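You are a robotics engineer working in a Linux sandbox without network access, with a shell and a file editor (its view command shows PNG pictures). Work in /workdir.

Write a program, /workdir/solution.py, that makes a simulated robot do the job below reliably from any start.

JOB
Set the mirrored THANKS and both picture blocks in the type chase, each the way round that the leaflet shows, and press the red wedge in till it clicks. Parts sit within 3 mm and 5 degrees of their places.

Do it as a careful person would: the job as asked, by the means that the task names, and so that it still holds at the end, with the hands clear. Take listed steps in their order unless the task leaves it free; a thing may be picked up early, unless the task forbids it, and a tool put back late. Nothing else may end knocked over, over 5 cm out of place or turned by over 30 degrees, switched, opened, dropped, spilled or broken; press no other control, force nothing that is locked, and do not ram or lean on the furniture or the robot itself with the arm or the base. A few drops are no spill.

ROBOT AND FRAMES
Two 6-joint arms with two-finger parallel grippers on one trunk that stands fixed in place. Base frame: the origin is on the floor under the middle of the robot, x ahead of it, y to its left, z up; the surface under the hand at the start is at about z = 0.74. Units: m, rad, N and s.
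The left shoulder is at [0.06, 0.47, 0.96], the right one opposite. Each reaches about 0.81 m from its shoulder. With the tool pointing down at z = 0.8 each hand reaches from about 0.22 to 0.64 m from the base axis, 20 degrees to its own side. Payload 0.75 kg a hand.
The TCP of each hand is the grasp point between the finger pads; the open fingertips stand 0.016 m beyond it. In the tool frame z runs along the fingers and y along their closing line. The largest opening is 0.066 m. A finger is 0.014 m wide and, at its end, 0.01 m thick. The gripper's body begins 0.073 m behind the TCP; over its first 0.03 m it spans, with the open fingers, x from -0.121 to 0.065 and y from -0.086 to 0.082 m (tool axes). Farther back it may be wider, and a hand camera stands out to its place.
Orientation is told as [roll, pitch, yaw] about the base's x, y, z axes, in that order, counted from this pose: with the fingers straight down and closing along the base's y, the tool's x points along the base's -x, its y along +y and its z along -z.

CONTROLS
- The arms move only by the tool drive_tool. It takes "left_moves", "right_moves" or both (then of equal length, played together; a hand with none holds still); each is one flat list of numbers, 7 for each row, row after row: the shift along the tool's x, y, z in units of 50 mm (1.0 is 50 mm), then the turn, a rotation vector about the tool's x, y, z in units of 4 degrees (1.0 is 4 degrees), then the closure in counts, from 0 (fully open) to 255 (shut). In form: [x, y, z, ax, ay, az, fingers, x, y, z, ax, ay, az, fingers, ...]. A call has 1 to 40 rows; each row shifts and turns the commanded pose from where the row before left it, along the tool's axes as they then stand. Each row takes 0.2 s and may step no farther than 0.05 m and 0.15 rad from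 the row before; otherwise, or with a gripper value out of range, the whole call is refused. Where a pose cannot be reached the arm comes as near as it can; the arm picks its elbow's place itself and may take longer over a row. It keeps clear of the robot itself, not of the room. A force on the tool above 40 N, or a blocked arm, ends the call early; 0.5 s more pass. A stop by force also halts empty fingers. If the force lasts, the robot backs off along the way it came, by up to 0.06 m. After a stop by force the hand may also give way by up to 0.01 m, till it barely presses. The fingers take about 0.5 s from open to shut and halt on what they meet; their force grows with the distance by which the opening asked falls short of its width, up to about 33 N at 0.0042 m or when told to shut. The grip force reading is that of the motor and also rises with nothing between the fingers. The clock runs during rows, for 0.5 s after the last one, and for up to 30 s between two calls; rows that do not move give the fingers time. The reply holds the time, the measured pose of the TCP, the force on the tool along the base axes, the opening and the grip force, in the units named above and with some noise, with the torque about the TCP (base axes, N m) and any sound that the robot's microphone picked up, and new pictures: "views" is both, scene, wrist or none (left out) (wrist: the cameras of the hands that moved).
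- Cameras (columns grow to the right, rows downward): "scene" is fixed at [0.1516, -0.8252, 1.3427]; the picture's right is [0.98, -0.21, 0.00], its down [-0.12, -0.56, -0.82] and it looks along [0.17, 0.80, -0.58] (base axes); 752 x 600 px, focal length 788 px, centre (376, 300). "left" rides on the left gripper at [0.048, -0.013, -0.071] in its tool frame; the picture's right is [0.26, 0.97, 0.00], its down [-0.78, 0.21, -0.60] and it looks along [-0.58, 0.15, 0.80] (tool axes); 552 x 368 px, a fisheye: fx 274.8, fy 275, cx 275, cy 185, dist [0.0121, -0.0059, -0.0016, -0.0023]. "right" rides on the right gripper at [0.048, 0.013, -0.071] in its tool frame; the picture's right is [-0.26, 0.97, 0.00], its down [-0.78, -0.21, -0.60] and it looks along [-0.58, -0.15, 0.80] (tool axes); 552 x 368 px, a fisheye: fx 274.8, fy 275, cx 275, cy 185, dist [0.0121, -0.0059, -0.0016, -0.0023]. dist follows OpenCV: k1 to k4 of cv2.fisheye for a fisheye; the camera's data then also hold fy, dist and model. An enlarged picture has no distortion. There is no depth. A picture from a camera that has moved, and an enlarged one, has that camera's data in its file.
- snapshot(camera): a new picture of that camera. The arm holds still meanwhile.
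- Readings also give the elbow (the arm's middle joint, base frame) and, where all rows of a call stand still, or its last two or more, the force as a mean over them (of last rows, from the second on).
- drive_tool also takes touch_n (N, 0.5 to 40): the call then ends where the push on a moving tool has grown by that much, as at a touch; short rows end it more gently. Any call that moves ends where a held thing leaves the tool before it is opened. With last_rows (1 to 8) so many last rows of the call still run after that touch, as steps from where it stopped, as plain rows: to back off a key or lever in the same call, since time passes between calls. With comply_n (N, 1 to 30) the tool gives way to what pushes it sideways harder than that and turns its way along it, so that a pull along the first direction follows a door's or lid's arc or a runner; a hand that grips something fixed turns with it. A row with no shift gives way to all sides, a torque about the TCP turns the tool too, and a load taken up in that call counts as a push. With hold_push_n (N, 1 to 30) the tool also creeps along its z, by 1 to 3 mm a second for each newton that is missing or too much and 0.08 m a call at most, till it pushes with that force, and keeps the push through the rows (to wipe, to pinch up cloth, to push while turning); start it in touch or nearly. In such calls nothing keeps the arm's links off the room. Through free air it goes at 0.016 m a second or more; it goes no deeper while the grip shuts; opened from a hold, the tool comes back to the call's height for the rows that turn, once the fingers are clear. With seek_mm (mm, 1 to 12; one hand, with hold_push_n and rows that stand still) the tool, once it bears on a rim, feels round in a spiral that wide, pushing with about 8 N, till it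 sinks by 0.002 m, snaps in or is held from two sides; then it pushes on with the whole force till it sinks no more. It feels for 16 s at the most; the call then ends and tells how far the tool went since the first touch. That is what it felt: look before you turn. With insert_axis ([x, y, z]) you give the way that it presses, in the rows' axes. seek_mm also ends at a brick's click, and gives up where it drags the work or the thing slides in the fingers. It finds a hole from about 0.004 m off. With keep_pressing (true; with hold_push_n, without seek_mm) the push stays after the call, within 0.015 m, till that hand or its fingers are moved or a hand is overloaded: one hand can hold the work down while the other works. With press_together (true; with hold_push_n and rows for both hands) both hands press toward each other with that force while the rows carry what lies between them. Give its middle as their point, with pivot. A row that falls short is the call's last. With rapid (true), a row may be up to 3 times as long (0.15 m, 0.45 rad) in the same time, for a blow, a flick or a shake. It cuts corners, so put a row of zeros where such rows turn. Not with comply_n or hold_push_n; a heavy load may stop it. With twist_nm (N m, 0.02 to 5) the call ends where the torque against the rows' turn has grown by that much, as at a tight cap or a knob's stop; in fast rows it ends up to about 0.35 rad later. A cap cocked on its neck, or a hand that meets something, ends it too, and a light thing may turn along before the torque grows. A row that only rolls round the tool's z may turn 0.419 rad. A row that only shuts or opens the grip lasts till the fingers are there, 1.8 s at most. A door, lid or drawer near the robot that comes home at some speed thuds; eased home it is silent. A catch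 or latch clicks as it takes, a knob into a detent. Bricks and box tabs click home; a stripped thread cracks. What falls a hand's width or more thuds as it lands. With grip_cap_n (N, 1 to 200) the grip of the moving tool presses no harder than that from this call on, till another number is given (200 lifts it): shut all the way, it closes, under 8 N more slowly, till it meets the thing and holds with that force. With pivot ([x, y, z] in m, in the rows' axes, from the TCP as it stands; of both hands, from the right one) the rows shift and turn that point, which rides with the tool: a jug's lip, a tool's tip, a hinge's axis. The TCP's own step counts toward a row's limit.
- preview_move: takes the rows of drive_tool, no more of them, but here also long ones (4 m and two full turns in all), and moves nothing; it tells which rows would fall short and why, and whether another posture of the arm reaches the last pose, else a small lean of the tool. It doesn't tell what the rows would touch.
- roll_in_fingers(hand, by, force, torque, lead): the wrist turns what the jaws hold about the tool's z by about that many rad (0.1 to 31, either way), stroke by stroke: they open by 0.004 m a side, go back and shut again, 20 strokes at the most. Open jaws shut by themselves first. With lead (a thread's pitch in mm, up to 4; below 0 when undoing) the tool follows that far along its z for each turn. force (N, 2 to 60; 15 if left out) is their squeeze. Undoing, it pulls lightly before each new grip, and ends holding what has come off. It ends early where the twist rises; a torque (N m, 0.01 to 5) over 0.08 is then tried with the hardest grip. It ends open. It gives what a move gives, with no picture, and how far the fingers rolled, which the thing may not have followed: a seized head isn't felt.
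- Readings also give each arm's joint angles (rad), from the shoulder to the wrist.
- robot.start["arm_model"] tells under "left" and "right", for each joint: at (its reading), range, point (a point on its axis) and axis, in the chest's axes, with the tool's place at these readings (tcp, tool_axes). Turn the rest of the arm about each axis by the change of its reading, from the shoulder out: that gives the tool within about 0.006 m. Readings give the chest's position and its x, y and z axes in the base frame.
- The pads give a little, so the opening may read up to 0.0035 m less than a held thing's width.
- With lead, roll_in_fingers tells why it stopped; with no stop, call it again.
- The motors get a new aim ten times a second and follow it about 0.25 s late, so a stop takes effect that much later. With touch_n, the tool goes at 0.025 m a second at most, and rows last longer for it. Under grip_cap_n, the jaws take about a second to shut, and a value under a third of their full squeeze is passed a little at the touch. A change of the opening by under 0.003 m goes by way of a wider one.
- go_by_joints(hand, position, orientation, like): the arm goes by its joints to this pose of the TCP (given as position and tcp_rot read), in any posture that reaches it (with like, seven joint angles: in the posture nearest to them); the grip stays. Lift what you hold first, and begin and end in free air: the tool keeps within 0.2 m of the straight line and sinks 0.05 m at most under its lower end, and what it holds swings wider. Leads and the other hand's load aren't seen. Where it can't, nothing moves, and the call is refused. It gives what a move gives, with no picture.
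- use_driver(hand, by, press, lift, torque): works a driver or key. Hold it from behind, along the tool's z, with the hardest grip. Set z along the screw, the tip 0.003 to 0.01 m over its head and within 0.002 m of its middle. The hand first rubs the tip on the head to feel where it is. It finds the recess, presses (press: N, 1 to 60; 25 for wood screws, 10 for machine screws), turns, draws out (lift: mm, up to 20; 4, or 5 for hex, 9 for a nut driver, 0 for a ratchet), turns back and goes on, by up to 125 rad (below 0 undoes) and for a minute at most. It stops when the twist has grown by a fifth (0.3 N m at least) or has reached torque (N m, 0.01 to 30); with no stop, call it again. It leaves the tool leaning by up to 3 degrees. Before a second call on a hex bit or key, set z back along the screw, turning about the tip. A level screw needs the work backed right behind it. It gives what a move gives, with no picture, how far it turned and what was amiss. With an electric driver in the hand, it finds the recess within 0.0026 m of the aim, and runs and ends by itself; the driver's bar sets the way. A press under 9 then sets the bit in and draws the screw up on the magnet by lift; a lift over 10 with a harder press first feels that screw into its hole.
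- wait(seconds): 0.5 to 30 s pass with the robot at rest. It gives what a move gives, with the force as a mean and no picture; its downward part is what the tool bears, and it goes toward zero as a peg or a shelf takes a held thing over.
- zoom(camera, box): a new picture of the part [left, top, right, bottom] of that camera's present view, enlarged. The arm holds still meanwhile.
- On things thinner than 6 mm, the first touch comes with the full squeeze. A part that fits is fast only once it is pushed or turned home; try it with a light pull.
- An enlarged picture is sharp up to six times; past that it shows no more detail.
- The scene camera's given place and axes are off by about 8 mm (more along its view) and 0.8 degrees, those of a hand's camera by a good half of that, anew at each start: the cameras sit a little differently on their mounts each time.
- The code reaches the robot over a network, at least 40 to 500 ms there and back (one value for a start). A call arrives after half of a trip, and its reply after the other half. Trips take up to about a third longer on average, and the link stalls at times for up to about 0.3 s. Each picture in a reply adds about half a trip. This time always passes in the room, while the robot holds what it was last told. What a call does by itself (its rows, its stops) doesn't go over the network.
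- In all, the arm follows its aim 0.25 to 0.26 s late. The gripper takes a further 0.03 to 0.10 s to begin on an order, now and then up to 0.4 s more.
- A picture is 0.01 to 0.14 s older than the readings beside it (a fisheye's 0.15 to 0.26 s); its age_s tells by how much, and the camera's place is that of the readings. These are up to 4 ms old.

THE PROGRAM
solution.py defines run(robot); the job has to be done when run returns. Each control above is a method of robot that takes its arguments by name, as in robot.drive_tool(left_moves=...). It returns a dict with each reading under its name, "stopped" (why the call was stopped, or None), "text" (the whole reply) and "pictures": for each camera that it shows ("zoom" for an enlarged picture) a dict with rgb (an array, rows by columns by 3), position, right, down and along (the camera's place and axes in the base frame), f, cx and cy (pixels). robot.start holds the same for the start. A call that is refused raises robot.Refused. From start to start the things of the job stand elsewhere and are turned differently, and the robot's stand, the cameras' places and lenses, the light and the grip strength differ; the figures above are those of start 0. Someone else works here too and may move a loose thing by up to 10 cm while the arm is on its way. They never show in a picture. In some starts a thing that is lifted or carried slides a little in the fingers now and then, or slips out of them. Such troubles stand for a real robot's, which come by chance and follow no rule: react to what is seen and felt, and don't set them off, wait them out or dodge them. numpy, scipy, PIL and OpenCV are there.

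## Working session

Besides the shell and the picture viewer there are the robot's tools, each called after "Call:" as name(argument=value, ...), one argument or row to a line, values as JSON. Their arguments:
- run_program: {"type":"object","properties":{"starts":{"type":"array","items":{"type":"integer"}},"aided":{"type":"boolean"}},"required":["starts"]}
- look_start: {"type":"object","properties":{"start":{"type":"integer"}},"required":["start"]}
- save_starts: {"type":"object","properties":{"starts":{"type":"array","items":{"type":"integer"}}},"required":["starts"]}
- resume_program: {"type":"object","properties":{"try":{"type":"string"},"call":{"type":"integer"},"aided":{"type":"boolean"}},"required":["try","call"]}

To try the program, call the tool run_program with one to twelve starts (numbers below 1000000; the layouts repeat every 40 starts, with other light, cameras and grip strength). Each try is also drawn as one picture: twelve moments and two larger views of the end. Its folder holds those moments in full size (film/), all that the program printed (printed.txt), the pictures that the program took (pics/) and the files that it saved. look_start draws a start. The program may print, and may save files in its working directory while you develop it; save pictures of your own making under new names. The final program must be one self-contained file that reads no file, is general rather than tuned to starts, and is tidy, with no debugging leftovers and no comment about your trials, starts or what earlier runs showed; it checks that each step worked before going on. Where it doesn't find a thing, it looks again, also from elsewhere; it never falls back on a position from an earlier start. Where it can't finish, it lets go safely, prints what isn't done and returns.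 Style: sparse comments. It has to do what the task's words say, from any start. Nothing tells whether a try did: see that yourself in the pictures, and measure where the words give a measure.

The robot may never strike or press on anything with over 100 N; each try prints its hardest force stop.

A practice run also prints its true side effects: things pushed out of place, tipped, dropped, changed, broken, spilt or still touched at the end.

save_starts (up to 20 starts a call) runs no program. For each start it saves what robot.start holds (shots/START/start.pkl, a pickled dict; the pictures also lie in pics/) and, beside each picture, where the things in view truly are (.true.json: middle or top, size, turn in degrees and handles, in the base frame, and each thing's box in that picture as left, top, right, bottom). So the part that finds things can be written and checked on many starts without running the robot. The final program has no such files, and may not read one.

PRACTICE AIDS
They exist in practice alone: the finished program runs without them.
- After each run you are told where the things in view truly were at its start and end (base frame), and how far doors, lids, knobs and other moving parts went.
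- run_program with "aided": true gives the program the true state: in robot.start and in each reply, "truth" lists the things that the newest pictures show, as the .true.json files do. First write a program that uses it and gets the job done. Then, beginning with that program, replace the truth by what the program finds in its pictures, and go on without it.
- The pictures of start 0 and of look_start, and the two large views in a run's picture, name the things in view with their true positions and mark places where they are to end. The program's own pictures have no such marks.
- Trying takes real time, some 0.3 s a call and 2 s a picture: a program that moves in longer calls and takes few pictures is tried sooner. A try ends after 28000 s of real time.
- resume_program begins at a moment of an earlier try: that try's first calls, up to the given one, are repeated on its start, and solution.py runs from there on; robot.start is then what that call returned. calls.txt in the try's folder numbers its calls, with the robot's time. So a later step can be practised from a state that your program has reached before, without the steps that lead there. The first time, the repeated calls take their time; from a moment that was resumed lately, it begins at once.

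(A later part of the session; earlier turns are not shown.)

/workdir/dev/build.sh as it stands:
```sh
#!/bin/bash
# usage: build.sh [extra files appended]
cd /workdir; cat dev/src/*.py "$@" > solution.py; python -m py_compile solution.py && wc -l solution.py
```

```bash
cd /workdir && cat dev/src/e_* dev/src/f_*
```

```text
# ---------------------------------------------------------------- getting about and looking

SURVEY_Z = TABLE_Z + TALLEST + 60
SIDES = ((-0.45, 0.25), (-0.2, -0.5), (0.0, 0.5), (-0.6, -0.2))


def best_quality(found):
    return max([one.quality for one in found], default=0)


class Scout:
    """Both arms, with what their cameras have found of the room and of the job's things."""

    def __init__(self, robot):
        self.sounds = []
        self.arms = [Arm(robot, hand, self.sounds) for hand in ('right', 'left')]
        self.room, self.things, self.seated, self.views = Room(), {}, {}, []

    def others(self, *names):
        return {name: pose for name, pose in self.things.items() if name not in names}

    def scene(self, view):
        """All that is known to be before a view's camera."""
        arm, tool = view.arm, view.arm.tool_at(view.q)
        fingers = {side: tool @ shift(y=side * arm.opening / 2) for side in (1, -1)}
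        return {**self.things, **fingers, **({arm.load: tool @ arm.held} if arm.load else {})}

    def route(self, arm, goal):
        """The shortest way to a posture that keeps clear; a load stays low and over the table."""
        ends, loaded = arm.tool_at(np.array([arm.q, goal])), bool(arm.load)
        lowest = apply(arm.held, SHAPES[arm.load].corners) if loaded else box(-5, 5, -35, 35, TIP, TIP)
        need = min(25, *self.room.clearance(ends) - 3)
        floor = min(TABLE_Z + FLOOR_Z + GLYPH_Z + 8, apply(ends, lowest)[..., 2].min() - 1)
        ways = [[]]
        for share, back, lift in itertools.product((0.1, 0.5, 0.9), (0, 50, 100, 170), (0, 25, 70, 160, 300)):
            place = ends[0, :3, 3] + share * (ends[1, :3, 3] - ends[0, :3, 3]) + (-back, 0, lift)
            if not loaded or look_up(self.room.inland, place) > 30:
                via = arm.joints_for(shift(*np.minimum(place, (np.inf, np.inf, SURVEY_Z))) @ DOWN)
                ways.append([np.r_[via[:5], roll] for roll in (arm.q[5], goal[5])])
        raised = arm.joints_for(shift(z=np.maximum(SURVEY_Z - ends[:, 2, 3], 0)) @ ends)
        ways += [list(raised)] + [[arm.joints_for(shift(-back) @ end) for end in ends] for back in (50, 100) if not loaded]
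        best = []
        for way in ways:
            stops = [arm.q, *way, goal]
            path = np.concatenate([arm.glide(*leg) for leg in zip(stops, stops[1:])])
            tools = arm.tool_at(path)
            short = np.maximum([need - self.room.clearance(tools).min(), floor - apply(tools, lowest)[..., 2].min(),
                                500 * (0.02 - arm.margin(path[:-1]).min(initial=1))], 0).sum()
            best.append((30 * short + len(path) + loaded * tools[:, 2, 3].max() / 5, path))
            if not way and not short:
                break
        return min(best, key=lambda entry: entry[0])[1]

    def travel(self, arm, goal, **options):
        for other in self.arms:
            if other is not arm and not other.parked:
                self.park(other)
        arm.parked = False
        if arm.adrift:
            arm.take_over()
        arm.trim /= 2
        arm.follow(self.route(arm, goal), rest=2, **options)

    def park(self, arm):
        if arm.adrift:
            arm.take_over()
        arm.follow(self.route(arm, arm.joints_for(shift(260, -470 * arm.side, SURVEY_Z) @ DOWN)))
        arm.parked = True

    def viewpoint(self, arm, point, distance, side, yaw=None):
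        """A posture that shows a point from about this side, in the part of the picture that the fingers leave free."""
        leans = np.arange(-0.75, 0.76, 0.15)
        yaws = np.arange(12) * 30 * DEG if yaw is None else yaw + np.array([-0.2, 0, 0.2])
        x, y, z, more = np.reshape(np.meshgrid(leans, leans, yaws, np.arange(0, 280, 35)), (4, -1))
        tools = turn(x, y) @ turn(z=z) @ DOWN
        seen = apply(arm.mount, unit(np.array([0, -0.42, 1])) * (distance + more[:, None]))
        tools[:, :3, 3] = point - np.einsum('ijk,ik->ij', tools[:, :3, :3], seen)
        postures = arm.joints_for(tools)
        sight = apply(tools, arm.mount[:3, 3]) - point
        cost = norm(unit(sight)[:, :2] - side, axis=1) + more / 300 + 0.08 * norm(postures - arm.q, axis=1)
        cost[(arm.margin(postures) < 0.08) | (self.room.clearance(tools) < 30) | (tools[:, 2, 3] < TABLE_Z + 70)] = np.inf
        if self.views:
            cost += look_up(self.room.space, point + np.linspace(0.2, 1, 9)[:, None, None] * sight).min(0) < 1
        return cost.min(), postures[cost.argmin()]

    def look(self, arms, point, distance, half, side, yaw=None):
        """Takes the best placed of these arms to view a point of the table."""
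        point = np.array([*point[:2], TABLE_Z + 10])
        choices = [(*self.viewpoint(arm, point, distance, side, yaw), arm) for arm in arms]
        cost, posture, arm = min(choices, key=lambda choice: choice[0] + 0.2 * choice[2].parked)
        if cost == np.inf:
            return None
        self.travel(arm, posture)
        return arm.zoom_on(point, half)

    def scan(self, arm, side=(-0.25, 0)):
        """Pictures of the arm's half of the table."""
        points = ((380, 480), (380, 290), (380, 90), (600, 90), (600, 290), (600, 480))
        views = [self.look([arm], (x, -y * arm.side), 380, 190, (side[0], -side[1] * arm.side), 0.27 * arm.side)
                 for x, y in points]
        return [view for view in views if view]

    def seat_camera(self, arm):
        """Measures where the camera sits relative to the fingers, with the table behind them."""
        fits = []
        for x, y in ((250, 200), (250, 60), (330, 130), (330, 300)):
            self.travel(arm, arm.joints_for(shift(x, -y * arm.side, SURVEY_Z - 20) @ DOWN))
            fits.append(arm.fingertips())
            if fits[-1].score > 0.72:
                break
        best = max(fits, key=lambda fit: fit.score)
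        if best.score < 0.45:
            raise Trouble(f'the {arm.hand} camera does not make out its fingers')
        arm.mount = inv(best.pose) @ arm.mount

    def find_chase(self, views):
        found = []
        for view in sorted(views, key=lambda view: abs(view.middle[1])):
            found += view.identify([('chase', UPRIGHT)], view.middle, 170)
            if best_quality(found) > 0.6:
                break
        if best_quality(found) < 0.3:
            raise Trouble('the chase is not in sight')
        return levelled(max(found, key=lambda one: one.quality).pose)

    def learn_arms(self, chase):
        """Views the chase from several sides with each hand, and so learns how the arms' readings err."""
        views, sightings = [], []
        for arm in self.arms:
            for yaw, x, y in ((-0.5, -0.1, -0.4), (0.2, -0.35, 0.3), (0.8, 0.1, -0.1), (1.4, -0.5, -0.1),
                              (2.2, -0.3, -0.45), (2.8, -0.2, 0.1)):
                view = self.look([arm], chase[:2, 3], 330, 135, (x, y * arm.side), yaw * arm.side)
                found = view.identify([('chase', UPRIGHT)], chase[:2, 3], 80) if view else []
                if best_quality(found) > 0.3:
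                    views.append(view)
                    seen = view.fit('chase', found[0].pose, LOOSE, reach=1.5).pose
                    sightings.append((arm, view.q, inv(view.camera) @ seen))
        if not sightings:
            raise Trouble('the chase is not where it was seen')
        chase = calibrate(sightings, chase)
        for arm in self.arms:
            misses = [norm((inv(chase) @ arm.camera_at(q) @ seen)[:3, 3]) for one, q, seen in sightings if one is arm]
            if np.sum(np.less(misses, 3)) < 4:
                raise Trouble(f'the {arm.hand} views of the chase do not agree')
        self.things['chase'] = chase
        return views

    @property
    def missing(self):
        return [name for name in SIZES if name not in self.things]

    def read_spot(self, views, centre, radius):
        """What the missing parts' looks make of a spot, from as many of the views as that takes."""
        guesses = [(name, UPRIGHT) for name in self.missing if SIZES[name][0] < 3 * radius]
        found = []
        for view in filter(None, views):
            found += view.identify(guesses, centre, max(8, radius - 12))
            if best_quality(found) > 0.55:
                break
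        return found

    def take_in(self, found):
        for quality, name, pose, _ in sorted(found, key=lambda one: -one.quality):
            if quality > 0.3 and name in self.missing and distance_to(self.things, middle_of(name, pose)) > 2:
                self.things[name] = levelled(pose)

    def find_parts(self, views):
        """Finds the missing parts in these views, then looks more closely at spots that are left over."""
        places, found = list(spots(views, self.things)), []
        for centre, radius in places:
            point = np.r_[centre, TABLE_Z]
            showing = [view for view in views if view.inside(view.pixels(point + box(-15, 15, -15, 15, 0, 20))).all()]
            showing.sort(key=lambda view: abs(unit(view.eye - point)[2] - 0.87))
            found.append(self.read_spot(showing[:3], centre, radius))
        self.take_in([one for entries in found for one in entries])
        for k in np.argsort([-best_quality(entries) for entries in found])[:14]:
            centre, radius = places[k]
            if self.missing and distance_to(self.things, np.r_[centre, TABLE_Z + 10]) > 3:
                closer = (self.look(self.arms, centre, 230, radius + 45, side) for side in SIDES[:2])
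                self.take_in(self.read_spot(closer, centre, radius))

    def examine(self, lost, centre, radius):
        """Views a spot from several sides: for any loose part face up, then for a lost one lying otherwise."""
        base = shift(z=10 * (distance_to({'chase': self.things['chase']}, np.r_[centre, TABLE_Z + 5]) < 0))
        views = [self.look(self.arms, centre, 170, radius + 45, side) for side in SIDES[:3]]
        views = [(view, self.scene(view)) for view in views if view]
        loose = [name for name in SIZES if name not in self.seated and SIZES[name][0] < 4 * radius]
        best = Find(0.27, None, None, None)
        for names, turns, enough in ((loose, FACES[:1], 0.33), (lost, FACES[1:], 0.55), (lost, EDGES, 1)):
            guesses = [(name, stance) for name in names for stance in base @ stances(name, turns)]
            for view, scene in views[:2]:
                for one in view.identify(guesses, centre, max(12, radius - 10), scene=scene)[:4]:
                    if distance_to(self.others('chase'), middle_of(one.name, one.pose)) > 2:
                        seen = [other.recognise(one.name, one.pose, 8, [0], around) for other, around in views]
                        quality = np.mean([best_quality(found) for found in seen])
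                        best = max(best, one._replace(quality=quality), key=lambda find: find.quality)
            if best.quality > enough:
                break
        if best.name:
            self.things[best.name] = best.pose

    def find_lost(self, names, views, near):
        """Examines the spots that are new in these views, the nearest to a point first."""
        places = [place for place in spots(views, self.things) if look_up(self.room.inland, np.r_[place[0], 0]) > 0]
        for centre, radius in sorted(places, key=lambda place: norm(place[0] - near))[:4]:
            lost = [name for name in names if name in self.missing and SIZES[name][0] < 4 * radius]
            if lost and distance_to(self.others('chase'), np.r_[centre, TABLE_Z + 10]) > 3:
                self.examine(lost, centre, radius)

    def survey(self):
        """Learns the arms, finds the things and maps the room."""
        for arm in self.arms:
            self.park(arm)
        views = []
        for arm in self.arms:
            self.seat_camera(arm)
            views += self.scan(arm)
        views += self.learn_arms(self.find_chase(views))
        for view in views:
            view.camera = view.arm.camera_at(view.q)
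        self.views = views
        self.room.carve(views, self.things)
        self.find_parts(views)
        self.room.carve(views, self.things)


# ---------------------------------------------------------------- planning

ORDER = [*LETTERS, 'fern', 'daisy', 'wedge']
HOVER, ALLOWANCE = 36.0, 11.0
TILTS = np.array([-55, -45, -35, -25, -12, 0, 10, 18, 26, 33, 39, 44]) * DEG
SKEWS = np.array([0, -18, 18, -33, 33]) * DEG
RELAY_COST = 1.2
# Places (x, y, width) at which the chase can be gripped.
BARS = ((-20, -49.7, 16.5), (-10, 0, 20.8), (-10, 50.8, 14.4), (45, 50.8, 14.4))

Grasp = namedtuple('Grasp', 'arm pose width quarter tilt')
Move = namedtuple('Move', 'cost name grasp twist to')


def pinch(x, y, z, quarter, tilt):
    """The tool's pose in a thing's frame, with the fingertips' lower corners at this point."""
    return shift(x, y, z + 5 * abs(np.sin(tilt))) @ turn(z=quarter * 90 * DEG) @ DOWN @ turn(y=tilt) @ shift(z=-TIP)


def seat(name):
    """Where a part belongs in the chase."""
    x0, x1, y0, y1 = POCKETS.get(name, POCKETS['row'])
    if name in POCKETS:
        x = (x0 + x1) / 2
    elif name == 'wedge':
        x = x1 - SIZES[name][0] / 2 - 0.5
    else:
        x = x0 + sum(SIZES[letter][0] for letter in LETTERS[:LETTERS.index(name)]) + SIZES[name][0] / 2
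    return shift(x, (y0 + y1) / 2, FLOOR_Z)


def ways_round(name):
    """The turns that leave a part looking the same."""
    return np.array([0, np.pi] if name in ('N', 'wedge') else [0])


def opening_for(grasp, twist):
    """How wide the fingers must be to pass a thing that they are to twist into the grasp."""
    closing = grasp.pose[:3, 1]
    square = min(abs(closing @ twist[:3, :3] @ closing), 1)
    return min((grasp.width + 20 * np.sqrt(1 - square ** 2)) / square + ALLOWANCE, 66)


def finger_points(opening):
    ends = np.array([finger_corners(side, opening) for side in (1, -1)]).reshape(2, 2, 4, 3)
    rings = np.concatenate([ends[:, 0] + (ends[:, 1] - ends[:, 0]) * s / 75 for s in (0, 6, 12, 18, 26, 36)])
    return np.concatenate([rings, (rings[:, :2] + rings[:, 2:]) / 2], axis=1).reshape(-1, 3)


class Planner(Scout):
    """Chooses hands and grasps, and where to set a part down when no one grasp will do."""

    def __init__(self, robot):
        super().__init__(robot)
        self.setbacks, self.stopovers, self.pulls = defaultdict(Counter), [], 0

    def grasps(self, name):
        """The wedge is held off its middle, so that the fingers pass the last letter."""
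        xs, z = ((3.0, 0, 6.5, 0), 13.0) if name == 'wedge' else ((0,) * 4, 11.5)
        return [Grasp(arm, pinch(xs[quarter] * (abs(tilt) < 0.65), 0, z, quarter, tilt), width, quarter, tilt)
                for quarter, width in enumerate(SIZES[name][1::-1] * 2) if width < 55
                for arm in self.arms for tilt in TILTS]

    def grasps_all_round(self, name):
        """Grasps for turning a part over: along each of its axes, from any side, and of no use at its seat."""
        low, high = SHAPES[name].bounds
        axes = turn(np.array([0, 0, 0, 0, 90, -90]) * DEG, 0, np.array([0, 90, 180, 270, 0, 0]) * DEG)
        widths = abs(axes[:, :3, 1]) @ (high - low - (0, 0, 1))
        tilts = np.add.outer((0, 90, 180, 270), (0, 20, 37, 53, 70)).ravel() * DEG
        return [Grasp(arm, shift(*(low + high) / 2) @ axes[k] @ turn(y=tilt) @ shift(z=1 - TIP), widths[k], 5 + 2 * k, tilt)
                for k in np.flatnonzero(widths < 55) for arm in self.arms for tilt in tilts]

    def strain(self, grasps, poses):
        """How awkward each grasp is with the thing at each pose, for the joints and for the room."""
        costs = np.full((len(grasps), len(poses)), np.inf)
        for row, grasp in zip(costs, grasps):
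            heights = poses[:, 2] @ grasp.pose
            tips = heights @ (0, 0, TIP, 1) - 5 * abs(heights[:, 0])
            fit = np.flatnonzero((heights[:, 2] < -0.5) & (abs(heights[:, 1]) < 0.6) & (tips > TABLE_Z + 1))
            if len(fit):
                tools = shift(z=[[0], [HOVER]]) @ poses[fit] @ grasp.pose
                margin = grasp.arm.margin(grasp.arm.joints_for(tools)).min(0)
                fit, tools, margin = fit[margin > 0.05], tools[:, margin > 0.05], margin[margin > 0.05]
                clearance = self.room.clearance(tools).min(0)
                cost = 0.6 * np.maximum(1.25 - margin / 0.2, 0) ** 2 + np.maximum(1 - clearance / 18, 0) ** 2
                cost += 0.4 * (np.arcsin(heights[fit, 0]) / 0.6 - 0.15) ** 2
                row[fit] = np.where(clearance > -10, cost, np.inf)
        return costs

    def pick_costs(self, name, grasps, twists):
        """What it costs to take a thing by each grasp, if the closing fingers have to twist it so."""
        poses, others = self.things[name] @ twists, self.others(name)
        costs = self.strain(grasps, poses)
        for row, grasp in zip(costs, grasps):
            for k in np.flatnonzero(row < np.inf):
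                tool = poses[k] @ grasp.pose
                points = apply(tool, finger_points(opening_for(grasp, twists[k])))
                hand = distance_to(others, apply(tool, HAND_BALLS[:, :3])) - HAND_BALLS[:, 3]
                room = min(distance_to(others, points).min(), hand.min())
                row[k] += 2 * max(1 - room / 4, 0) ** 2 + 0.4 * self.setbacks[name][grasp.arm, grasp.quarter] ** 2
                if points[:, 2].min() < TABLE_Z + 0.5 or name == 'chase' and room < 0:
                    row[k] = np.inf
        return costs

    def seat_costs(self, name, grasps, chases):
        costs = self.strain(grasps, chases @ seat(name))
        unfit = np.array([grasp.quarter % 2 == 1 or grasp.tilt < -15 * DEG for grasp in grasps])
        costs += np.array([[grasp.tilt > 35 * DEG] for grasp in grasps])
        if name not in POCKETS:
            overhang = np.array([grasp.tilt * (grasp.quarter - 1) for grasp in grasps])
            costs += (2 if name == 'wedge' else 0.5) * np.maximum(overhang - 0.2, 0)[:, None]
        return np.where(unfit[:, None], np.inf, 1.5 * costs)

    def free_places(self, name, avoid, turns):
        """Poses on the table with room round them for a part and the fingers, and what each costs."""
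        cells = CELLS[::7, ::7].reshape(-1, 3)
        room = np.minimum(distance_to(avoid, cells + (0, 0, 8)), look_up(self.room.inland, cells))
        room = np.minimum(room, distance_to(self.others(name), cells + (0, 0, 8)))
        room -= norm(SIZES[name][:2]) / 2
        keep = (room > 10) & (abs(cells[:, 1]) < 330) & (cells[:, 0] < 600)
        frames = flat(cells[keep, :1], cells[keep, 1:2], np.arange(12) * 30 * DEG).reshape(-1, 1, 4, 4)
        poses = (frames @ stances(name, turns)).reshape(-1, 4, 4)
        crowding = np.maximum(1 - room[keep] / 30, 0) + abs(cells[keep, 1]) / 2000
        crowding += sum(norm(cells[keep, :2] - place, axis=1) < 40 for part, place in self.stopovers if part == name)
        return poses, np.repeat(crowding, 12 * len(turns)) + 1 - poses[:, 2, 2]

    def plan(self, name, avoid=None):
        """The first move of the best way to a part's seat; with a place to avoid, a move out of that."""
        pose = self.things[name]
        upright = pose[2, 2] > 0.93
        grasps = self.grasps(name) + ([] if upright else self.grasps_all_round(name))
        twists = inv(pose) @ np.array([*spun(name, squared(name, pose), SKEWS), *[pose] * (not upright)])
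        twisting = [15 * norm(offset(twist)[3:]) ** 2 for twist in twists]
        twists = (twists @ turn(z=ways_round(name))[:, None]).reshape(-1, 4, 4)
        picks = self.pick_costs(name, grasps, twists) + np.resize(twisting, len(twists))
        twists, picks = twists[picks.argmin(1)], picks.min(1)
        seats = self.seat_costs(name, grasps, (avoid or self.things)['chase'][None])[:, 0]
        best = (picks + seats).argmin()
        move = Move(np.inf if avoid else picks[best] + seats[best], name, grasps[best], twists[best], None)
        extra = RELAY_COST * (2 if name == 'wedge' else 1)
        places, crowding = self.free_places(name, avoid or {}, FACES[:1] if upright else FACES)
        if len(places) and move.cost > extra + seats.min():
            costs, onward = self.strain(grasps, places), seats
            for _ in range(3):
                rest = (costs + onward[:, None]).min(0) + crowding + extra
                onward = np.minimum(seats, (costs + rest).min(1))
            totals = picks[:, None] + costs + rest + norm((places - pose)[:, :2, 3], axis=1) / 2000
            best, place = np.unravel_index(totals.argmin(), totals.shape)
            if totals.min() < move.cost:
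                move = Move(totals.min(), name, grasps[best], twists[best], places[place])
        return move

    def plan_pull(self, names, home):
        """A move that brings the chase's empty seats within easy reach, and the parts in its way; or None."""
        chase = self.things['chase']
        steps = grid(np.arange(-132, 45, 11.0), np.arange(-132, 133, 11.0), 0).reshape(-1, 3)
        steps = steps[np.argsort(norm(steps, axis=1))]
        chases = shift(*steps.T) @ chase

        def trouble(poses):
            return sum(np.minimum(self.seat_costs(name, self.grasps(name), poses).min(0), 30) for name in names)

        staying = trouble(chases[:1])[0]
        if staying < 0.3 * len(names) + 1 or self.pulls == 4:
            return None, []
        grasps = [Grasp(arm, pinch(x, y, FLOOR_Z + 3, quarter, tilt), width, quarter, tilt) for x, y, width in BARS
                  for arm in self.arms for quarter in (0, 2) for tilt in TILTS]
        pulls = self.pick_costs('chase', grasps, UPRIGHT[None]) + self.strain(grasps, chases) / 3
        pulls += abs(np.cross([chase[:3, :3] @ apply(grasp.pose, (0, 0, TIP)) for grasp in grasps],
                              steps[:, None])[..., 2].T) / 3000
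        astray = norm((chases - home)[:, :2, 3], axis=1)
        totals = trouble(chases) + pulls.min(0) / 2 + 1 + astray / 100 + 4 * (astray > 45)
        totals[look_up(self.room.inland, footprint('chase', chases)).min(-1) < 4] = np.inf
        swept = shift(*(steps.T[..., None] * (0.33, 0.66, 1))) @ chase
        blocking = {name: gap('chase', swept, {name: self.things[name]}).min(-1) < 4
                    for name in names if name in self.things}
        totals += RELAY_COST * sum(blocking.values())
        best = totals.argmin()
        if best == 0 or totals[best] > staying:
            return None, []
        move = Move(totals[best], 'chase', grasps[pulls[:, best].argmin()], UPRIGHT, chases[best])
        return move, [name for name, blocks in blocking.items() if blocks[best]]
```

```bash
cd /workdir && cat dev/src/g_*
```

```text
# ---------------------------------------------------------------- the job

CARRY, RIM = 41.0, CHASE_SIZE[2] - FLOOR_Z
CHASE_SLACK = (5, 5, 3, 0.012, 0.012, 0.03)
SNUG, SEATED, PERCHED = (2, 2, 2, 0.008, 0.008, 0.05), (3, 0.5, 0.7, 0.008, 0.008, 0.02), (4, 4, 2, 0.1, 0.1, 0.1)


def surroundings(name, pose, margin):
    low, high = SHAPES[name].bounds
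    return apply(pose, box(low[0] - margin, high[0] + margin, low[1] - margin, high[1] + margin, low[2], high[2]))


def misplacement(name, pose):
    """How a pose in the chase's frame differs from the part's place there."""
    return min((offset(inv(seat(name)) @ pose @ turn(z=way)) for way in ways_round(name)), key=lambda miss: norm(miss[3:]))


def perches(name):
    """Steps from a part's place to poses in which it rides on the rim: level, or with one side up."""
    pitch, roll = np.arcsin(np.minimum(RIM / np.array(SIZES[name][:2]), 0.42))
    return shift(z=RIM / np.array([1, 2, 2, 2, 2])) @ turn([0, roll, -roll, 0, 0], [0, 0, 0, pitch, -pitch])


def rise(name, step):
    """How far a step lifts the part's highest-going corner."""
    return (apply(step, SHAPES[name].corners) - SHAPES[name].corners)[:, 2].max()


class Job(Planner):
    """Moves the parts, checking each step with the hand's camera."""

    def __init__(self, robot):
        super().__init__(robot)
        self.last_seen, self.home, self.lost_chase, self.pull_due = {}, None, False, True
        self.presses = self.searches = 0

    @property
    def clicked(self):
        return bool(self.sounds) and self.sounds[-1] != 'pop'

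    def refit(self, view, name, slack, *stages):
        """Fits a part from one set of guesses after another, till the fit is good."""
        scene, fits = self.scene(view), []
        for guesses in stages:
            fits += [view.match(name, guess, slack, scene) for guess in guesses]
            fit = max(fits, key=lambda fit: fit.score * min(fit.count, 80))
            if fit.score > 0.65:
                break
        return fit

    def put_chase(self, chase):
        self.things.update({name: chase @ pose for name, pose in self.seated.items()}, chase=chase)

    def see_chase(self, view):
        """Fits the chase where it is expected and, as long as that is poor, from ever farther off."""
        chase, fits = self.things['chase'], []
        for steps in ([(0, 0)], [(-4, 0), (4, 0), (0, -4), (0, 4)], itertools.product((-15, -9, 9, 15), (-4, 0, 4))):
            for step in steps:
                self.put_chase(chase @ shift(*step))
                scene = self.scene(view)
                fits.append(view.fit('chase', scene['chase'], CHASE_SLACK, scene, anchor=levelled(chase)))
            fit = max(fits, key=lambda fit: fit.score * fit.worst)
            if fit.worst > (0.45 if len(fits) == 1 else 0.3):
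                break
        if fit.score < 0.35 or fit.worst < 0.22:
            self.put_chase(chase)
            self.lost_chase = True
            raise Trouble('the chase is not where it was')
        self.put_chase(fit.pose)

    def see_load(self, view):
        """Measures how the part sits between the fingers, where it may have slid or swung."""
        arm = view.arm

        def slipped(*choices):
            x, z, angle = np.reshape(np.meshgrid(*choices), (3, -1))
            return arm.tool @ shift(x, 0, z + TIP - 4) @ turn(y=angle) @ shift(z=4 - TIP) @ arm.held

        closing = abs(arm.held[1, :3])
        fit = self.refit(view, arm.load, (*3 - 2 * closing, *0.01 + 0.07 * closing), [arm.part],
                         slipped((-5, 0, 5), (0, 5), (-0.2, 0, 0.2)), slipped((-3, 3), (0, 5), (-0.7, -0.45, 0.45, 0.7)))
        if fit.score < 0.35:
            raise Trouble(f'the {arm.load} does not sit in the fingers as expected')
        arm.held = inv(arm.tool) @ fit.pose

    def see_part(self, arm, name):
        """Looks for a part under the hand."""
        pose = self.things.pop(name)
        view = arm.zoom(surroundings(name, pose, 18))
        ways = np.array([0, 180] if pose[2, 2] > 0.8 else [0])
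        found = view.recognise(name, pose, 14, np.add.outer(ways, (-8, 0, 8)).ravel(), self.scene(view))
        if best_quality(found) < 0.25:
            raise Trouble(f'the {name} is not where it was')
        # Some glyphs differ only by a hair when turned round, so both ways are fitted alike.
        fits = [view.fit(name, way, SNUG, self.scene(view), 1.0) for way in spun(name, found[0].pose, ways * DEG)]
        alike = max(fits, key=lambda fit: fit.score).pose @ turn(z=ways_round(name))
        self.things[name] = min(alike, key=lambda way: norm(offset(inv(pose) @ way)[3:]))

    def take_hold(self, move):
        """Grips a thing; tells False if the closer look calls for a new plan."""
        name, grasp, arm = move.name, move.grasp, move.grasp.arm
        planned = self.things[name]
        self.travel(arm, arm.joints_for(shift(z=HOVER) @ planned @ move.twist @ grasp.pose),
                    closure=closure_for(opening_for(grasp, move.twist)))
        if name == 'chase':
            self.see_chase(arm.zoom(surroundings(name, planned, 5)))
        else:
            self.see_part(arm, name)
        if norm(offset(inv(planned) @ self.things[name])[3:]) > 0.2:
            return False
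        pose = self.things[name] @ move.twist
        arm.reach(shift(z=17) @ pose @ grasp.pose, step=8)
        arm.reach(pose @ grasp.pose)
        arm.open_to(0)
        arm.play([])
        if abs(arm.opening + 1 - grasp.width) > 2.5:
            raise Trouble(f'the fingers did not close on the sides of the {name}')
        if name != 'chase':
            arm.load, arm.held = name, inv(grasp.pose)
            arm.held[[0, 2], 3] = (inv(arm.tool) @ pose)[[0, 2], 3]
            del self.things[name]
            self.seated.pop(name, None)
        return True

    def lift(self, arm):
        """Raises the load; one in the row is first eased off its neighbour, which it would drag along."""
        chase, bottom = self.things['chase'], apply(arm.part, SHAPES[arm.load].corners)[:, 2].min()
        if arm.load in LETTERS and 'wedge' not in self.seated and gap(arm.load, arm.part, {'chase': chase}) < -5:
            arm.go(shift(*2.5 * chase[:3, 0]) @ arm.tool, 1)
        arm.go(shift(z=max(TABLE_Z + CARRY - bottom, 0)) @ arm.tool, 8)

    def let_go(self, arm):
        if arm.load:
            self.things[arm.load], arm.load = arm.part, None
        arm.relax()
        above = shift(z=CARRY) @ arm.tool
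        arm.open_to(arm.opening + 1 + ALLOWANCE)
        arm.go(above, 6, rest=2)

    def lower(self, arm, goal):
        """Feels the way down to a pose for the load, and tells where that stops relative to it."""
        places, trim = [(inv(goal) @ arm.part)[:3, 3]], arm.trim
        while places[-1][2] > 0 and (len(places) < 4 or places[-1][2] < places[-3][2] - 1):
            arm.go(goal @ shift(z=max(places[-1][2] - 3, -2)) @ inv(arm.held), 1.5)
            places.append((inv(goal) @ arm.part)[:3, 3])
        arm.trim = trim
        return places[-1]

    def feel_in(self, arm, goal):
        """Lowers the load into a pocket; if it bears on the rim, slides it about there till it sinks."""
        place = first = self.lower(arm, goal)
        sweeps = [(0, 1), (0, -1), (1, 0), (-1, 0), (0, 1), (0, -1)][:6 if arm.load in POCKETS else 2]
        for sweep in np.multiply(sweeps, np.where(first[:2] > 0, -2.5, 2.5)):
            if not RIM - 3.5 < place[2] < RIM + 3:
                break
            arm.go(goal @ shift(*sweep, place[2]) @ inv(arm.held), 0.7, push=4)
            place = (inv(goal) @ arm.part)[:3, 3]
            if place[2] < first[2] - 1.5:
                place = first = self.lower(arm, goal @ shift(*place[:2] / 2))
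        return first

    def set_down(self, arm, pose):
        name = arm.load
        self.stopovers.append((name, pose[:2, 3]))
        self.lift(arm)
        self.travel(arm, arm.joints_for(shift(z=CARRY) @ pose @ inv(arm.held)))
        with suppress(Trouble):
            self.see_load(arm.zoom(surroundings(name, arm.part, 8)))
        arm.go(shift(z=6) @ pose @ inv(arm.held))
        if self.lower(arm, shift(z=-3) @ pose)[2] > 11:
            raise Trouble(f'something is in the way of the {name}')
        self.let_go(arm)
        self.things[name] = resting(name, self.things[name])

    def pull(self, arm, pose):
        """Slides the gripped chase over the table, leading by as much as the soft arm falls short."""
        start, step, lead = arm.tool, (pose - self.things['chase'])[:2, 3], np.zeros(2)
        self.pulls, self.lost_chase = self.pulls + 1, True
        for _ in range(5):
            arm.go(shift(*step + lead) @ start, 5)
            short = step - (arm.tool - start)[:2, 3]
            if norm(short) < 4:
                break
            lead = np.clip(lead + 0.7 * short, -30, 30)
        self.put_chase(shift(*step - short) @ self.things['chase'])
        self.let_go(arm)

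    def insert(self, arm):
        """Lowers the load into its pocket; a letter goes in a little to the side and is slid home."""
        name = arm.load
        slid = name in LETTERS and [*LETTERS, 'wedge'][LETTERS.index(name) + 1] not in self.seated
        spare = max([0] + [misplacement(letter, self.seated[letter])[0] for letter in LETTERS if letter in self.seated][-1:])
        entry, bias = seat(name) @ shift(x=(4 + spare) * slid + spare / 2 * (name == 'wedge')), np.zeros(2)

        def above(height):
            return self.things['chase'] @ entry @ shift(*bias, height) @ inv(arm.held)

        def hover(height):
            arm.go(above(height), rest=2)
            view = arm.zoom(surroundings(name, arm.part, 32))
            self.see_load(view)
            self.see_chase(view)
            if self.strain([Grasp(arm, UPRIGHT, 0, 0, 0)], above(0)[None]).min() == np.inf:
                raise Trouble(f'the {name} has swung too far in the fingers')
            arm.reach(above(height))

        miss = misplacement(name, inv(self.things['chase']) @ arm.part)
        if norm(miss[:2]) > 6 or norm(miss[3:]) > 0.2:
            self.lift(arm)
            self.travel(arm, arm.joints_for(above(CARRY - FLOOR_Z)))
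            hover(GLYPH_Z + 8)
            hover(GLYPH_Z + 4 if name in LETTERS and not slid or name == 'wedge' else RIM + 6)
        for _ in range(8):
            miss = self.feel_in(arm, self.things['chase'] @ entry @ shift(*bias))
            if miss[2] < RIM - 3.5:
                break
            bias = np.clip(bias - 0.4 * (miss[:2] + bias), -1.5, 1.5)
            hover(max(miss[2], RIM) + 6)
        else:
            raise Trouble(f'the {name} does not go into its pocket')
        place = self.things['chase'] @ seat(name)
        if slid:
            for x in (1.5, -1, -2, -3):
                arm.go(place @ shift(x, 0, min(miss[2] + 1, 4)) @ inv(arm.held), 1)
                if (inv(place) @ arm.part)[0, 3] < 0:
                    break
        if name == 'wedge':
            self.press(arm)
        self.let_go(arm)
        view = arm.zoom(surroundings(name, self.things[name], 40))
        self.see_chase(view)
        if self.sits(view, name) < 1:
            self.inspect([name])

    def press(self, arm):
        """Pushes down ever harder till the wedge clicks."""
        for push in range(4, 28, 4):
            arm.follow([arm.q], push=push, rest=2)
            if self.clicked and push > 4:
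                break

    def press_again(self):
        """Presses the wedge, which stands in its place, with the shut fingertips."""
        grasps = self.grasps('wedge')
        grasp = grasps[self.seat_costs('wedge', grasps, self.things['chase'][None]).argmin()]
        arm, top = grasp.arm, seat('wedge') @ shift(z=8) @ grasp.pose
        self.travel(arm, arm.joints_for(shift(z=HOVER - 8) @ self.things['chase'] @ top), closure=closure_for(8))
        self.see_chase(arm.zoom(surroundings('wedge', self.things['wedge'], 60)))
        for height in (12, 6, 3, 0):
            arm.go(shift(z=height) @ self.things['chase'] @ top, 2)
        self.press(arm)
        self.presses += 1
        arm.relax()
        arm.go(shift(z=HOVER) @ arm.tool, 6)

    def sits(self, view, name):
        """1 if a view shows the part down in its place, -1 if it shows otherwise, 0 if it can't tell."""
        chase, scene = self.things['chase'], self.scene(view)
        along = misplacement(name, inv(chase) @ self.things[name])[0] * (name in LETTERS)
        place = chase @ seat(name) @ shift(along, 0, 0.7)
        fit = self.refit(view, name, SEATED, [place], place @ shift(x=[-3, 3]))
        if fit.count < 25 or view.likeness(name, place, scene) is None:
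            return 0
        rivals = [view.match(name, perch, PERCHED, scene) for perch in place @ perches(name)]
        if fit.score < 0.25 or not self.in_place(name, fit.pose) or any(
                rival.score > fit.score + 0.04 and rise(name, inv(place) @ rival.pose) > 3.5 for rival in rivals):
            return -1
        self.things[name], self.seated[name] = fit.pose, inv(chase) @ fit.pose
        return 1

    def in_place(self, name, pose):
        """Till the wedge closes the row, the letters may stand a little apart."""
        miss = misplacement(name, inv(self.things['chase']) @ pose)
        play = 4.5 if name in LETTERS and not self.clicked else 2.7
        return -2.7 < miss[0] < play and abs(miss[1:3]).max() < 2 and norm(miss[3:]) < 4 * DEG

    def inspect(self, names):
        """Views parts in the chase from side after side, till two more views speak for each than against it."""
        votes = Counter()
        for side in SIDES + SIDES[:2]:
            doubtful = [name for name in names if abs(votes[name]) < 2]
            if not doubtful:
                break
            middle = np.mean([seat(name)[:3, 3] for name in doubtful], axis=0) * 0.7
            view = self.look(self.arms, apply(self.things['chase'], middle), 190, 100, side)
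            if view:
                self.see_chase(view)
                votes.update({name: self.sits(view, name) for name in doubtful})
        astray = [name for name in names if votes[name] <= 0]
        for name in astray:
            self.seated.pop(name, None)
            self.last_seen[name] = self.things.pop(name)
        if astray:
            raise Trouble('not in place: ' + ', '.join(astray))

    def carry_out(self, move):
        if move.cost == np.inf:
            self.pull_due = True
            raise Trouble(f'no hand can bring the {move.name} to its place')
        arm, setbacks = move.grasp.arm, self.setbacks[move.name]
        try:
            if not self.take_hold(move):
                return
            if move.name == 'chase':
                self.pull(arm, move.to)
            elif move.to is None:
                self.insert(arm)
            else:
                self.set_down(arm, move.to)
                setbacks.clear()
        except Trouble:
            setbacks[arm, move.grasp.quarter] += 1
            raise

    def put_aside(self, arm):
        """Sets the load down on the nearest free place."""
        places, crowding = self.free_places(arm.load, {}, FACES)
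        costs = self.strain([Grasp(arm, inv(arm.held), 0, 0, 0)], places)[0] + crowding
        costs += norm((places - arm.part)[:, :3, 3], axis=1) / 300
        self.set_down(arm, places[costs.argmin()])

    def free_hands(self):
        for arm in self.arms:
            if arm.load and arm.opening > 5:
                self.put_aside(arm)
            elif arm.load:
                self.last_seen[arm.load], arm.load = arm.part, None
            if arm.tool[2, 3] < TABLE_Z + HOVER + TIP:
                self.let_go(arm)

    def seek(self):
        """Looks for lost things where they were last seen, and then all over the table."""
        if self.lost_chase:
            views = [self.look(self.arms, self.things['chase'][:2, 3], 380, 200, side) for side in SIDES[:2]]
            self.put_chase(self.find_chase([view for view in views if view]))
            self.lost_chase, self.pull_due = False, True
        lost = [name for name in self.missing if name in self.last_seen]
        for name in lost:
            near = middle_of(name, self.last_seen[name])[:2]
            if name in self.missing and gap(name, resting(name, self.last_seen[name]), {'chase': self.things['chase']}) < -5:
                self.examine([name], near, SIZES[name][0] / 2 + 10)
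                if name in self.things and self.in_place(name, self.things[name]):
                    self.seated[name] = inv(self.things['chase']) @ self.things[name]
            if name in self.missing:
                views = [self.look(self.arms, near, 330, 160, side) for side in SIDES[:2]]
                self.find_lost(lost, [view for view in views if view], near)
        if self.missing:
            self.searches += 1
            views = [view for arm in self.arms for view in self.scan(arm, SIDES[self.searches % len(SIDES)])]
            self.find_lost(lost, views, self.things['chase'][:2, 3])
            if set(self.missing) - set(lost):
                self.find_parts(views)
        if self.missing:
            raise Trouble('not in sight: ' + ', '.join(self.missing))

    def step(self):
        """Does the next thing that is due; tells True when all is done."""
        self.free_hands()
        if not self.views:
            self.survey()
            self.home = self.things['chase']
        self.last_seen.update(self.things)
        names = [name for name in ORDER if name not in self.seated]
        if self.missing or self.lost_chase:
            self.seek()
        elif 'wedge' in self.seated and set(names) & set(LETTERS):
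            self.carry_out(self.plan('wedge', {'chase': self.things['chase']}))
        elif names and self.pull_due:
            move, blocking = self.plan_pull(names, self.home)
            self.pull_due = bool(move)
            if move:
                self.carry_out(self.plan(blocking[0], {'chase': move.to}) if blocking else move)
        elif names:
            if names == ['wedge']:
                self.inspect(list(self.seated))
            self.carry_out(self.plan(names[0]))
        elif not self.clicked and self.presses < 3:
            self.press_again()
        else:
            self.inspect(ORDER)
            return True
        return False

    def work(self):
        troubles = Counter()
        for _ in range(120):
            try:
                if self.step():
                    break
            except Trouble as trouble:
                print(f'Trouble: {trouble}.')
                troubles[str(trouble)] += 1
                if troubles[str(trouble)] == 5 or troubles.total() == 25:
                    break
        self.withdraw()
        undone = [f'the {name} is not in its place' for name in ORDER if name not in self.seated]
        undone += ['the wedge has not clicked'] * (not self.clicked)
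        print('Not done: ' + '; '.join(undone) + '.' if undone else 'The type is set and the wedge has clicked.')

    def withdraw(self):
        for _ in range(3):
            try:
                self.free_hands()
                for arm in self.arms:
                    self.park(arm)
                return
            except Trouble as trouble:
                print(f'Trying again: {trouble}.')


def run(robot):
    Job(robot).work()
```

```bash
cd /workdir && dev/build.sh dev/log.py && cp -r dev/src dev/src_old6 && cat dev/sum.py
```

```text
1766 solution.py
import sys,glob,re
for f in sorted(sum([glob.glob(f'/workdir/runs/{a}*/log.txt') for a in sys.argv[1:]],[])):
    out=[];tries=0
    for l in open(f):
        m=re.match(r'\[(\d+)\]\s+(.*)',l)
        if not m: continue
        c,t=m.groups()
        if t.startswith('MOVE'): w=re.sub(r' from.*','',t[5:]).split(); out.append('\n  '+(w[0] if float(w[1])<1.3 else ' '.join(w[:5]))+('>' if '->' in t else '')); tries=0
        elif t.startswith('from'): tries+=1
        elif t.startswith('sweep'): out.append('~')
        elif t.startswith('RESULT'):
            v=[float(x) for x in re.findall(r'-?\d+\.?\d*(?:e[-+]\d+)?',t.split('[')[1])]
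            if tries>1: out.append('x%d'%tries)
            tries=0
            if 'BAD' in t or abs(v[0])>1.9: out.append(' %s%s(%.1f)'%('BAD'*('BAD' in t),t.split()[1],v[0]))
        elif t.startswith('TROUBLE'): out.append(' !!['+c+'] '+t[8:75])
        elif t.startswith('REPLY') and 'heard' in t: out.append(' *'+t.split("heard': '")[1].split("'")[0])
        elif t.startswith(('surveyed','END','Traceback')): out.append(' ['+c+'] '+t)
    print(f.split('/')[-2],''.join(out).replace('\n  ',' | '))
```

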